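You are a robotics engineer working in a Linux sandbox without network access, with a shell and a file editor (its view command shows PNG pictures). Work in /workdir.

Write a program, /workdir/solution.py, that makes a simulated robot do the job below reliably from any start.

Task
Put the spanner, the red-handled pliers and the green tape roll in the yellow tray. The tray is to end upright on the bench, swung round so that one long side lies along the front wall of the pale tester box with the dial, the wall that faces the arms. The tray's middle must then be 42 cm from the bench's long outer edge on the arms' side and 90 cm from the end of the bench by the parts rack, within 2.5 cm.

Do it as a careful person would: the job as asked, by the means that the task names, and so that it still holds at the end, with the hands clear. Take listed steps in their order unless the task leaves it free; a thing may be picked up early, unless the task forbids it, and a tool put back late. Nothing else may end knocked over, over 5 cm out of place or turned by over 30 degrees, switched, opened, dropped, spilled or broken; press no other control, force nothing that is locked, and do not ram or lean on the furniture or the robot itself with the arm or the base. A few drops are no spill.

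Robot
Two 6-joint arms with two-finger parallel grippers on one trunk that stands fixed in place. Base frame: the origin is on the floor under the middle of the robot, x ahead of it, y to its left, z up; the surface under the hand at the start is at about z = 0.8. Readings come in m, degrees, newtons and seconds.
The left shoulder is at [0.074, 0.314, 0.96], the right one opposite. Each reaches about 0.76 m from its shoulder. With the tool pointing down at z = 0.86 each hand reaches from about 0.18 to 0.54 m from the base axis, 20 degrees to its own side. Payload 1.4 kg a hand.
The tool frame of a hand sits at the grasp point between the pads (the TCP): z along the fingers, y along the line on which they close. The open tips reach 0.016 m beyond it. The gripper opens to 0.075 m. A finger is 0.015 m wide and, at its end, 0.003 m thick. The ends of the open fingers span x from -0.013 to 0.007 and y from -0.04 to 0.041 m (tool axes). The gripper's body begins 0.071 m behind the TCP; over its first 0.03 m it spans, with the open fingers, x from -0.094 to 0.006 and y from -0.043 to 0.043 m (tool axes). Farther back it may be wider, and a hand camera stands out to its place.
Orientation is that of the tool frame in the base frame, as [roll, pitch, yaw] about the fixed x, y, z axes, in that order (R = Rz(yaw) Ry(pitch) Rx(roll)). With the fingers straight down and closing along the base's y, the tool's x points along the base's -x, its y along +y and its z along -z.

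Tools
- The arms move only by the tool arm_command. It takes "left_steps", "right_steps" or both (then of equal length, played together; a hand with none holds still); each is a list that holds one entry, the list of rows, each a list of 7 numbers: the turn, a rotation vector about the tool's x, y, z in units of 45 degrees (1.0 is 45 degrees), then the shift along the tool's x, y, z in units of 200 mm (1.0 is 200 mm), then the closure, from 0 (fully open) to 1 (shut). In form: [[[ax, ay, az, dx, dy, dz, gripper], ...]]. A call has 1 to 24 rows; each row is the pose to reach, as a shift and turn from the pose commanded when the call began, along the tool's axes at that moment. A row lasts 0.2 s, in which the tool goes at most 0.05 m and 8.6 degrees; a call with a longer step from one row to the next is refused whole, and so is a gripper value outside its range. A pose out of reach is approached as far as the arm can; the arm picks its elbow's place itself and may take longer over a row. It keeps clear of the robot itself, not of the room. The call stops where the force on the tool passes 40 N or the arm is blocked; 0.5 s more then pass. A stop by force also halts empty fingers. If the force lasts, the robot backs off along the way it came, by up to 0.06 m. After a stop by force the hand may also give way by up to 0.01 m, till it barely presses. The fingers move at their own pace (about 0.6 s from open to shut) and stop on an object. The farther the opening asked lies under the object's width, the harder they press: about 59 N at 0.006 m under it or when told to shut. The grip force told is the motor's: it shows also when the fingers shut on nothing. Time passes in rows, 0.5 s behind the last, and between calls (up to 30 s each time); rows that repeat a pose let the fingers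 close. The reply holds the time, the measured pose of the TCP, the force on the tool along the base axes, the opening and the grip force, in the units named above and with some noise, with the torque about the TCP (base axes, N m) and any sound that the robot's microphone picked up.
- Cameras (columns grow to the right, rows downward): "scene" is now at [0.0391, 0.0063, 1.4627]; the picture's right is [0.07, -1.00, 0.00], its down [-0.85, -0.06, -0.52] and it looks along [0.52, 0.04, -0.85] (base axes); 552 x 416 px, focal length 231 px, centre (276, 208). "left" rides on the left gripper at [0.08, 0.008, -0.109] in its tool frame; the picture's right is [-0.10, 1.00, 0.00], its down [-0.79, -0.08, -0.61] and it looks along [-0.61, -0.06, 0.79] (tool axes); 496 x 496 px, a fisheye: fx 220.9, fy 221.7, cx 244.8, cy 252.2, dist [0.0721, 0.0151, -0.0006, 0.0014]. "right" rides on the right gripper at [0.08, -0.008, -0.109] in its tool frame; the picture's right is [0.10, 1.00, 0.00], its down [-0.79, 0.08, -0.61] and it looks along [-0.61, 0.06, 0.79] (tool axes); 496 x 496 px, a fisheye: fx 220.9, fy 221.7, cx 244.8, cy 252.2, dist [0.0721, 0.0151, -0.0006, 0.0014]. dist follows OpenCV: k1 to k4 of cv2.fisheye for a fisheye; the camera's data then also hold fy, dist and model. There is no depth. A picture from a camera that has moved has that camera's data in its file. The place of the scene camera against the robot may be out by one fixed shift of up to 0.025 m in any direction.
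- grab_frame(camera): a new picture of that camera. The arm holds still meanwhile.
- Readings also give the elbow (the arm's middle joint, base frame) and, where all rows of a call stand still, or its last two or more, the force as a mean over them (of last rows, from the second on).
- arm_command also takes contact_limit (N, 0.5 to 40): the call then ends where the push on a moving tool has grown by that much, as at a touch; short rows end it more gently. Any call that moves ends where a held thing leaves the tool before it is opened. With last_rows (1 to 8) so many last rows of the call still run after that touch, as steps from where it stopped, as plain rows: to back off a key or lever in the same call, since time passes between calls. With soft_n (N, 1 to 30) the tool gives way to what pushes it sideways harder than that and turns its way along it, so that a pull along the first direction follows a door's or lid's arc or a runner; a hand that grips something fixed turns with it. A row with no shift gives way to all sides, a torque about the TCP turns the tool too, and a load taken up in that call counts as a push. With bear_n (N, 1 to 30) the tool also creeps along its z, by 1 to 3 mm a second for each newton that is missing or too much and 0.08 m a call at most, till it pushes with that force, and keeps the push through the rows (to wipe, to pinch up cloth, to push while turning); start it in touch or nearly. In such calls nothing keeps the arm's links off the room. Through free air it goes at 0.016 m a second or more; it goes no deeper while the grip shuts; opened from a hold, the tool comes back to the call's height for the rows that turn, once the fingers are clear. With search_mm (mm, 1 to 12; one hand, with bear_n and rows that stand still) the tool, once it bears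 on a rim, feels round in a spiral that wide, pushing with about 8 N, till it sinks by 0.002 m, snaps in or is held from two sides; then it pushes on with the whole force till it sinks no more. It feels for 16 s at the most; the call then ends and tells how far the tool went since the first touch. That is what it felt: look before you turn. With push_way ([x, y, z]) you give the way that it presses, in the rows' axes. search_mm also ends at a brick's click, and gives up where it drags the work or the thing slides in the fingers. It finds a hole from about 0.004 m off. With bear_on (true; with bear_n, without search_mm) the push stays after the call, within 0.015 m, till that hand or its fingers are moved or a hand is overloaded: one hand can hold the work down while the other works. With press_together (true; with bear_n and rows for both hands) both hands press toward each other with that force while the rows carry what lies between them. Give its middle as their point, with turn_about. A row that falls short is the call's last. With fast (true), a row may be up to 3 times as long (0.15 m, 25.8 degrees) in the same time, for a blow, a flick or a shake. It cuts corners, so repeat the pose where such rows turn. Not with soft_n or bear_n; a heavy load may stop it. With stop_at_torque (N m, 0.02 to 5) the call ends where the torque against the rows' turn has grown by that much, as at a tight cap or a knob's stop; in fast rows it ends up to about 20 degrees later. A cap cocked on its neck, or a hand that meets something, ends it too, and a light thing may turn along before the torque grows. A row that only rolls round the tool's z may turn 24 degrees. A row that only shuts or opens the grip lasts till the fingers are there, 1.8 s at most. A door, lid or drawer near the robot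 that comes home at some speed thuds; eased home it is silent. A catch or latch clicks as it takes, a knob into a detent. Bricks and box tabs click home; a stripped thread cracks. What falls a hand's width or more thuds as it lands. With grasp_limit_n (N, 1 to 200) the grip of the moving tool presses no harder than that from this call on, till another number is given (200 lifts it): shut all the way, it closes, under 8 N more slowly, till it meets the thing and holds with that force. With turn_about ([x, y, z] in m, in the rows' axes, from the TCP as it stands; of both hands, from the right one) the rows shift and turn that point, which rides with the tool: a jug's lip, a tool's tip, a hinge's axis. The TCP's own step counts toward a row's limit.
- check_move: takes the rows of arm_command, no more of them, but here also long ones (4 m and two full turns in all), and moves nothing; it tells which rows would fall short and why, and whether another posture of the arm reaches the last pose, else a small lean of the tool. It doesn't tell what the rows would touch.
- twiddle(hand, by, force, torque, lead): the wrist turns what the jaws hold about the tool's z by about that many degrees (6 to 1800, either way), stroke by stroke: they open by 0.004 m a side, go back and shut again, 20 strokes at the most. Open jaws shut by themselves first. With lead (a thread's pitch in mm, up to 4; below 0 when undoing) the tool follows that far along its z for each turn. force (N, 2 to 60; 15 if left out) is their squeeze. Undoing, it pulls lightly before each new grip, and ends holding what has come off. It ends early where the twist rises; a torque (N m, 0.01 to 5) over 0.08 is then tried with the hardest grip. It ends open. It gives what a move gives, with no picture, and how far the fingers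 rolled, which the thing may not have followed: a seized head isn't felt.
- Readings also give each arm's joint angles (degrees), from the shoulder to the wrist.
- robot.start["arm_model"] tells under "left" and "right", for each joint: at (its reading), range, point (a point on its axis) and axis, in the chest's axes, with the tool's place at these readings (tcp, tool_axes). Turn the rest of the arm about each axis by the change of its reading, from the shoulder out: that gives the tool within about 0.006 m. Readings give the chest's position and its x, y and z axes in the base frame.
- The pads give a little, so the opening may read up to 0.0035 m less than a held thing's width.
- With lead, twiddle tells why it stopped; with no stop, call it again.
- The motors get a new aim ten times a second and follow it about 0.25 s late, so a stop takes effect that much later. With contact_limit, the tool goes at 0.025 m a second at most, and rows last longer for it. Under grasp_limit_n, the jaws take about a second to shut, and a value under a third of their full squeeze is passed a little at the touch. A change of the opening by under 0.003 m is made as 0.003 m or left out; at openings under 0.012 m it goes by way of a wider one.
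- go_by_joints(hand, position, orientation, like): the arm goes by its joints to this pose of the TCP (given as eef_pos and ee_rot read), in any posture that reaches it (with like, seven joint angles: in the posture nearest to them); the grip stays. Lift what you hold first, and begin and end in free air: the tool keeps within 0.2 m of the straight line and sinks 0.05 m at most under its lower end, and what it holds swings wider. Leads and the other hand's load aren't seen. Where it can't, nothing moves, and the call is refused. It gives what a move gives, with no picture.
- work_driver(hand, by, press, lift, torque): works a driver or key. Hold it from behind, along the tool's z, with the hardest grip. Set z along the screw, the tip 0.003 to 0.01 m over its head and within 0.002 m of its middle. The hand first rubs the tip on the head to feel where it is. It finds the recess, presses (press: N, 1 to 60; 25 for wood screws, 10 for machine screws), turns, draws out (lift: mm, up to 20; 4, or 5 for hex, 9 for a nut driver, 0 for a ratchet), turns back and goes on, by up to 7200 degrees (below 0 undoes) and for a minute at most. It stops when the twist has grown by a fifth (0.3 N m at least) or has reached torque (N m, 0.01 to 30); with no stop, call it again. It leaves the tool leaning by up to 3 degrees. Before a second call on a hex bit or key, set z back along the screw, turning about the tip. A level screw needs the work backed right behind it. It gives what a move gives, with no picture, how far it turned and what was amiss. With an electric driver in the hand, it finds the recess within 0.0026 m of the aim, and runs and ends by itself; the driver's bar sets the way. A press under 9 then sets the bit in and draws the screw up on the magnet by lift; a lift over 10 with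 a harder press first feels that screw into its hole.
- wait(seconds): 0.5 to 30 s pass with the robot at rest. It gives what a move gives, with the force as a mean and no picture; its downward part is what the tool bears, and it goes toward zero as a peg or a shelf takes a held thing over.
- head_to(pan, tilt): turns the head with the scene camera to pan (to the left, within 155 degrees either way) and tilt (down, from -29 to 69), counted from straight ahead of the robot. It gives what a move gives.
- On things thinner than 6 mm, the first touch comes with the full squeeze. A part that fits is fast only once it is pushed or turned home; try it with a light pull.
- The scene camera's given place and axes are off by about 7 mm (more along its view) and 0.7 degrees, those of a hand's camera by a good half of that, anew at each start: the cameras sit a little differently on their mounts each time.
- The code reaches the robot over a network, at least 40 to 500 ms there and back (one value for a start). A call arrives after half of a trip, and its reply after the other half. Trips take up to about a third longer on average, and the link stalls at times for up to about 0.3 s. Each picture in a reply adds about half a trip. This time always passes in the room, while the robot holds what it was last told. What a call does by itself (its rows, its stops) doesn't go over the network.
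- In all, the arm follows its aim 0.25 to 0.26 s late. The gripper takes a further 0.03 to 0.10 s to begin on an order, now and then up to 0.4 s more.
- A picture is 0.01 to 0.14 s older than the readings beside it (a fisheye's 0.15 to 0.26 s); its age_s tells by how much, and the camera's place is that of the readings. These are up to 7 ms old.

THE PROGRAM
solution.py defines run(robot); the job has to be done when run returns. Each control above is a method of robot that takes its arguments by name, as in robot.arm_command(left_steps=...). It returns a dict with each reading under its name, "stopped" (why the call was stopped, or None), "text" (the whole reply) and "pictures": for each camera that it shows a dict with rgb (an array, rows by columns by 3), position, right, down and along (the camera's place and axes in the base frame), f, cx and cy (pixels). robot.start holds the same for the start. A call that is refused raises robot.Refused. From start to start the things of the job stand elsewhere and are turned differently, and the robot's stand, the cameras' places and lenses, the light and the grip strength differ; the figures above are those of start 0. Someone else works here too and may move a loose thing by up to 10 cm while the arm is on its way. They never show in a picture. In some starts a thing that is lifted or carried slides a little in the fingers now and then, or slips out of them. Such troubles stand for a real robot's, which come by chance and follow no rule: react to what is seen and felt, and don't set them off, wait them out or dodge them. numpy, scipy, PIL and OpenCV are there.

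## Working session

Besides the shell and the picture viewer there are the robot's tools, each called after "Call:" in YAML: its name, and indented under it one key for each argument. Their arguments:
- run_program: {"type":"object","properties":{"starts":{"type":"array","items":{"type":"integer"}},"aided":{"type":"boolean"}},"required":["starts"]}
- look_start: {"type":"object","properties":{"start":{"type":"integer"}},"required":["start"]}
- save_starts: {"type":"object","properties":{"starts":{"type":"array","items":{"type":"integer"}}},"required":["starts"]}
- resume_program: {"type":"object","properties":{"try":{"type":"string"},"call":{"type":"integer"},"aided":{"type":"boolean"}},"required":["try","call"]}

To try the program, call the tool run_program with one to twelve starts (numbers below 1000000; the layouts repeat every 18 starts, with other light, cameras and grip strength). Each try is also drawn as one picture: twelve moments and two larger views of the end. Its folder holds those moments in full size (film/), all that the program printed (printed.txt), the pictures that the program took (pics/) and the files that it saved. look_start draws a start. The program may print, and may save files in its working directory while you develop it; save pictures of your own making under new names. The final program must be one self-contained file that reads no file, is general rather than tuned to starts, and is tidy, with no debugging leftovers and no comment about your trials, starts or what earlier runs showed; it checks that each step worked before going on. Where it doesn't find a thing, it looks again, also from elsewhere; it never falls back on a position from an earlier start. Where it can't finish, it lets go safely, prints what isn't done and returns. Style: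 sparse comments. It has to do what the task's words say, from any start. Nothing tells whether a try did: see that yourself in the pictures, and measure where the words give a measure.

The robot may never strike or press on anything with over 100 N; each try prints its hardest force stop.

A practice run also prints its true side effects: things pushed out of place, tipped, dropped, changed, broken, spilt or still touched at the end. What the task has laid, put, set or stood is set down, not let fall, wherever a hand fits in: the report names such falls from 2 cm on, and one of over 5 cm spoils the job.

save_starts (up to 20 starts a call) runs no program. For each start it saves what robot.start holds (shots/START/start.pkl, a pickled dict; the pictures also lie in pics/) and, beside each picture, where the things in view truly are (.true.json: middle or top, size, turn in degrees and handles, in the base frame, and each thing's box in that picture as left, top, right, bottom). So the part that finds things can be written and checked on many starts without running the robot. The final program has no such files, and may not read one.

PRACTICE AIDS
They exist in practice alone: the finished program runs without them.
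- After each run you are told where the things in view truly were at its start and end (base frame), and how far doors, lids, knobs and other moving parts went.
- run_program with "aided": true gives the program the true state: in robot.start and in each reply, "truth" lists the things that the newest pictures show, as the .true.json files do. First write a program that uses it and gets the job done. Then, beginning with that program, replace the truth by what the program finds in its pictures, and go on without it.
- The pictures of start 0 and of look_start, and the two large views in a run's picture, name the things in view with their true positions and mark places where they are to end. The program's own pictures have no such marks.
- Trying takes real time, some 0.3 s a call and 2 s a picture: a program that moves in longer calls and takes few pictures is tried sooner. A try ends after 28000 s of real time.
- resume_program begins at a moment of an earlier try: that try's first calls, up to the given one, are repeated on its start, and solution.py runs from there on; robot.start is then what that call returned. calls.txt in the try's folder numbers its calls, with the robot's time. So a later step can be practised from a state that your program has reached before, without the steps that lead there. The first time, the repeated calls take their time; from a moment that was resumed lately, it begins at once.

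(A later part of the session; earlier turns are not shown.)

View /tmp/cmpA.png

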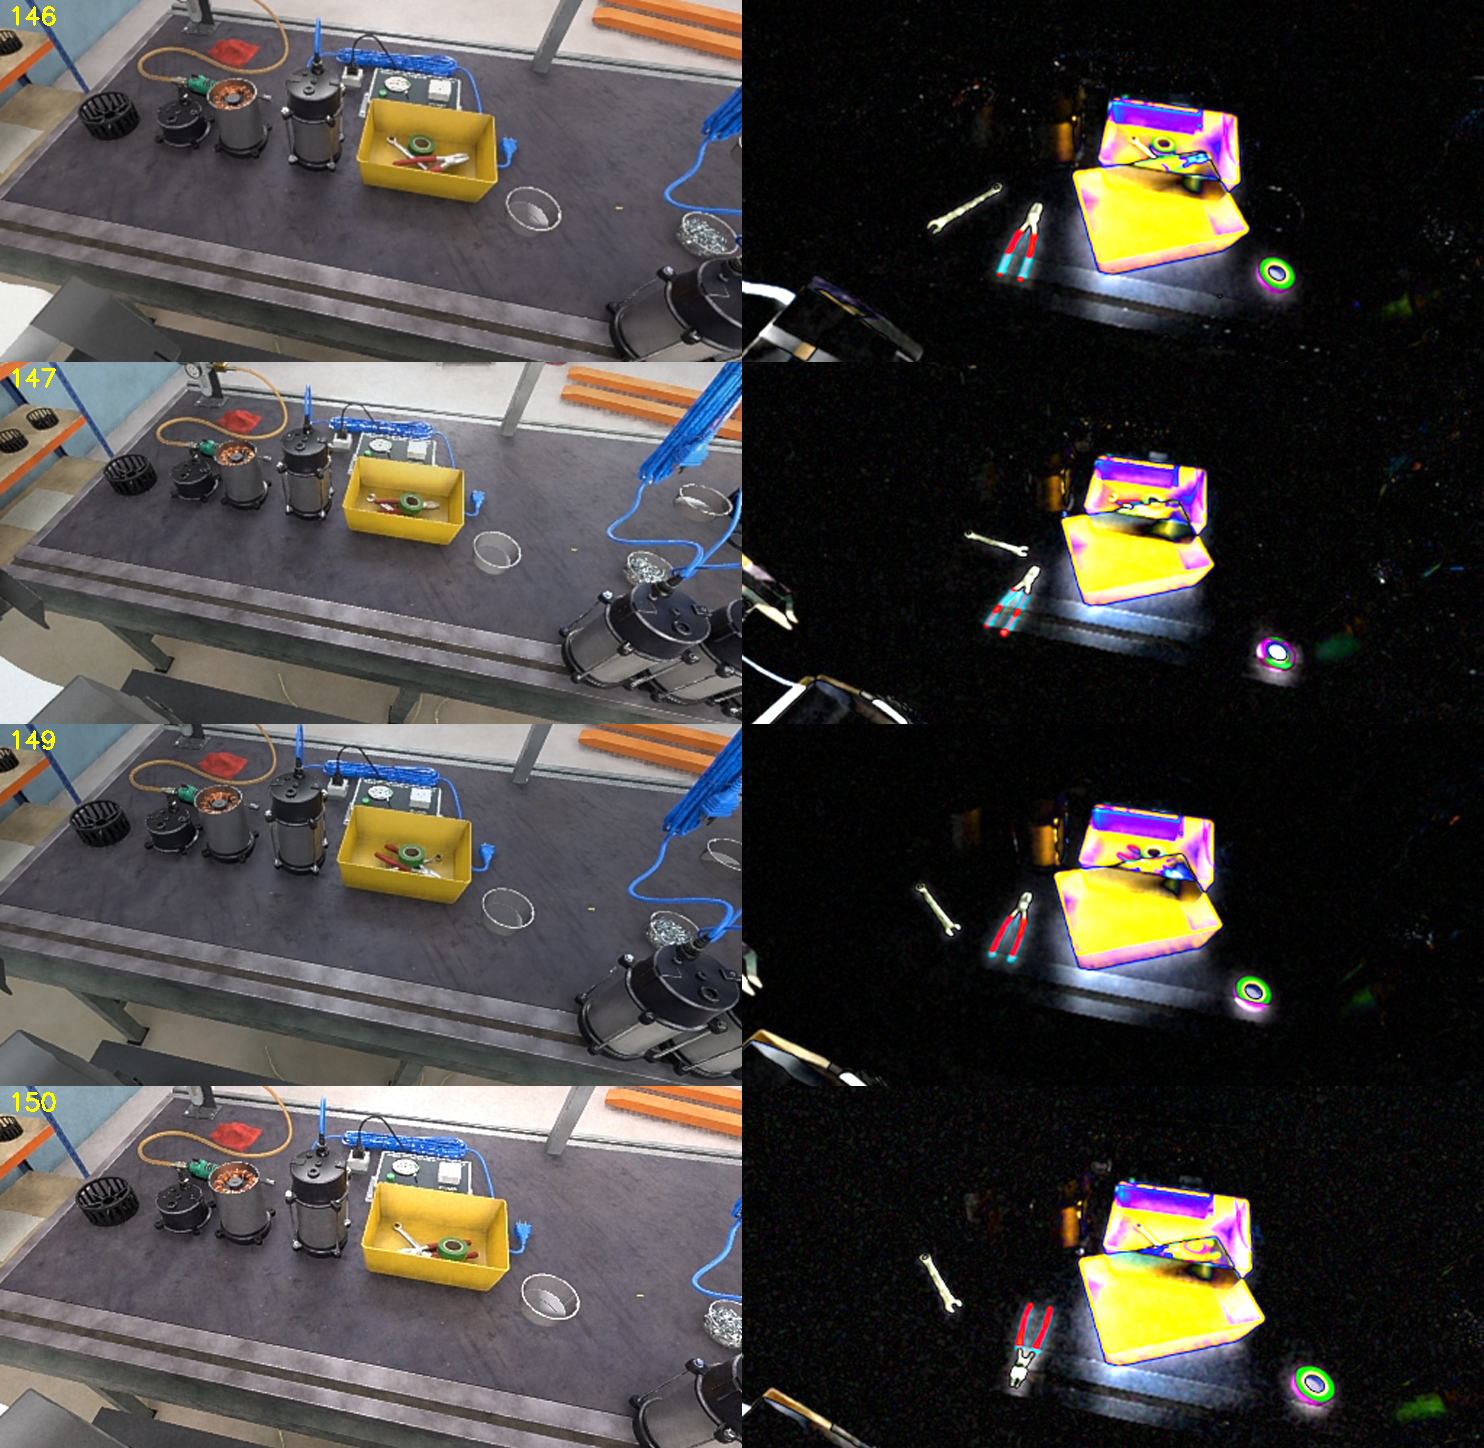

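View /tmp/cmpB.png

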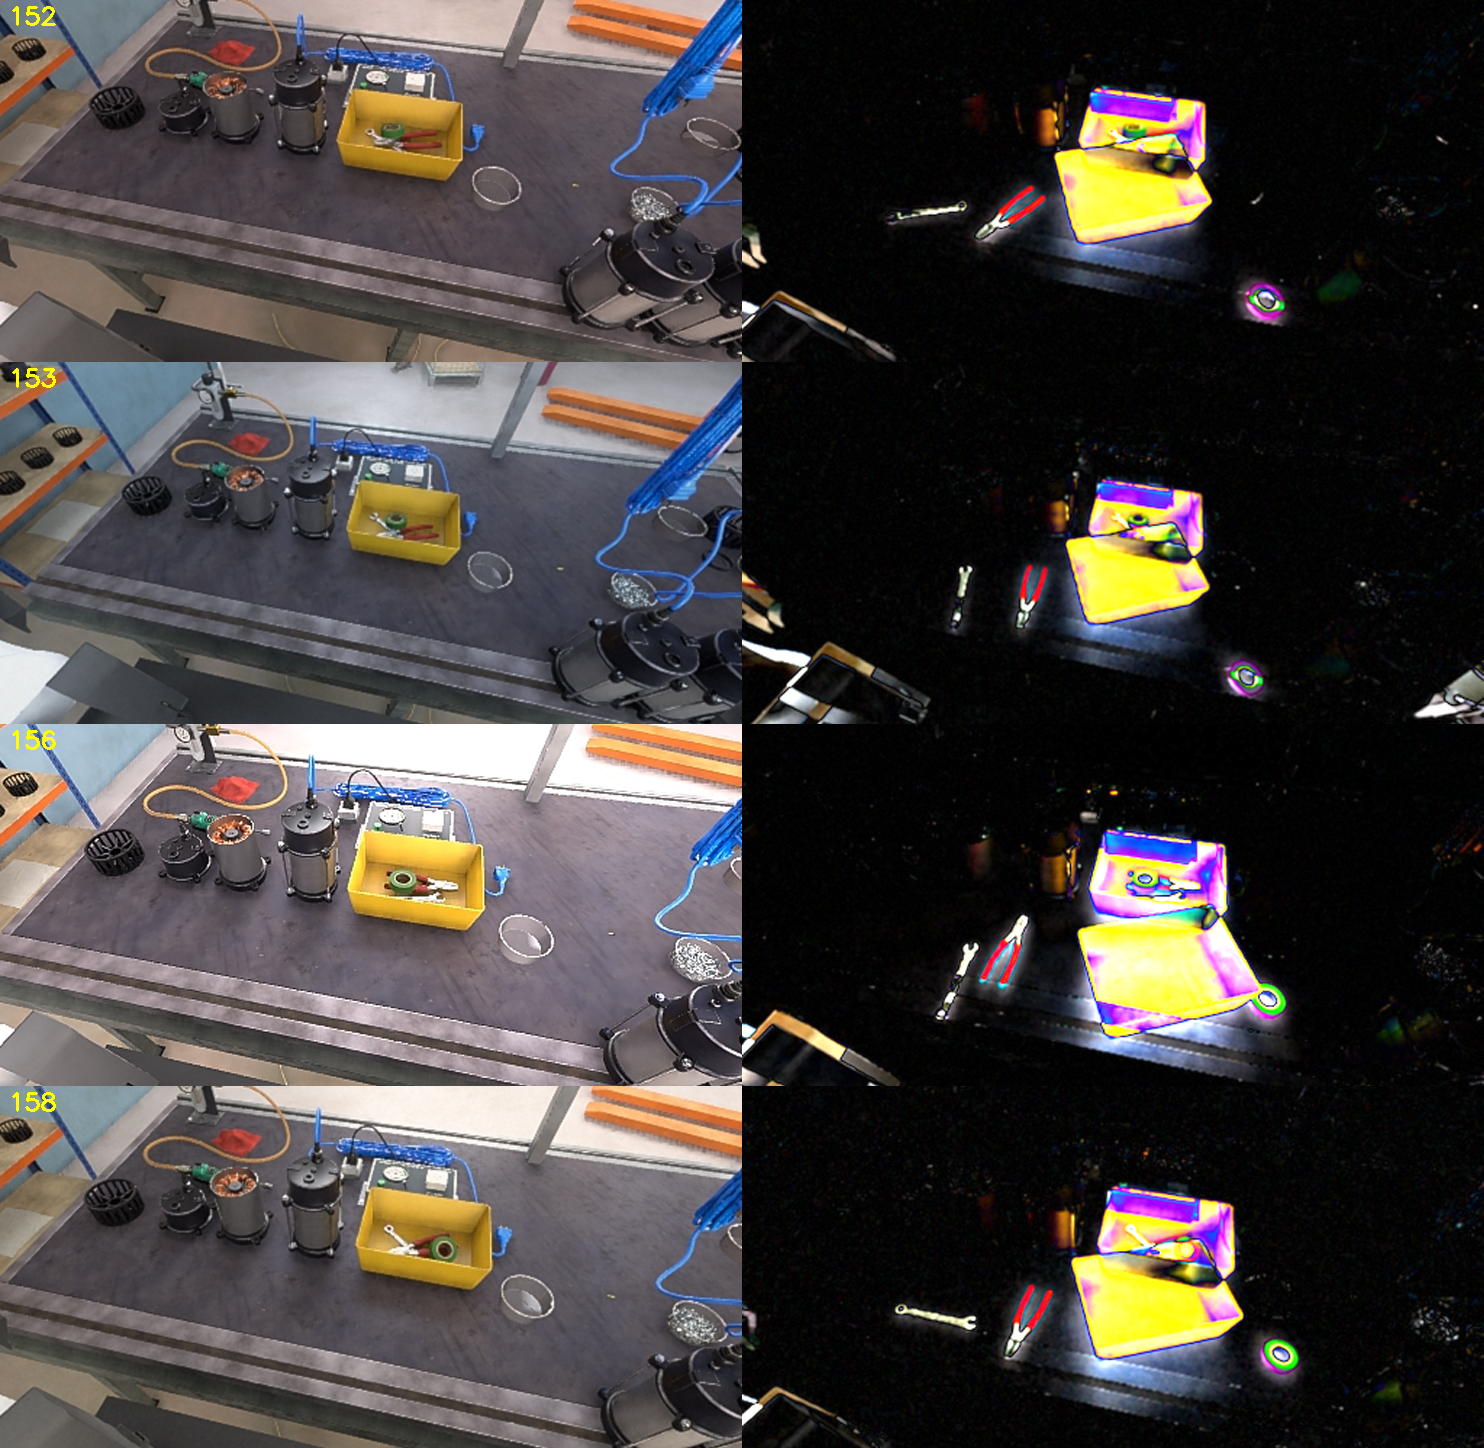

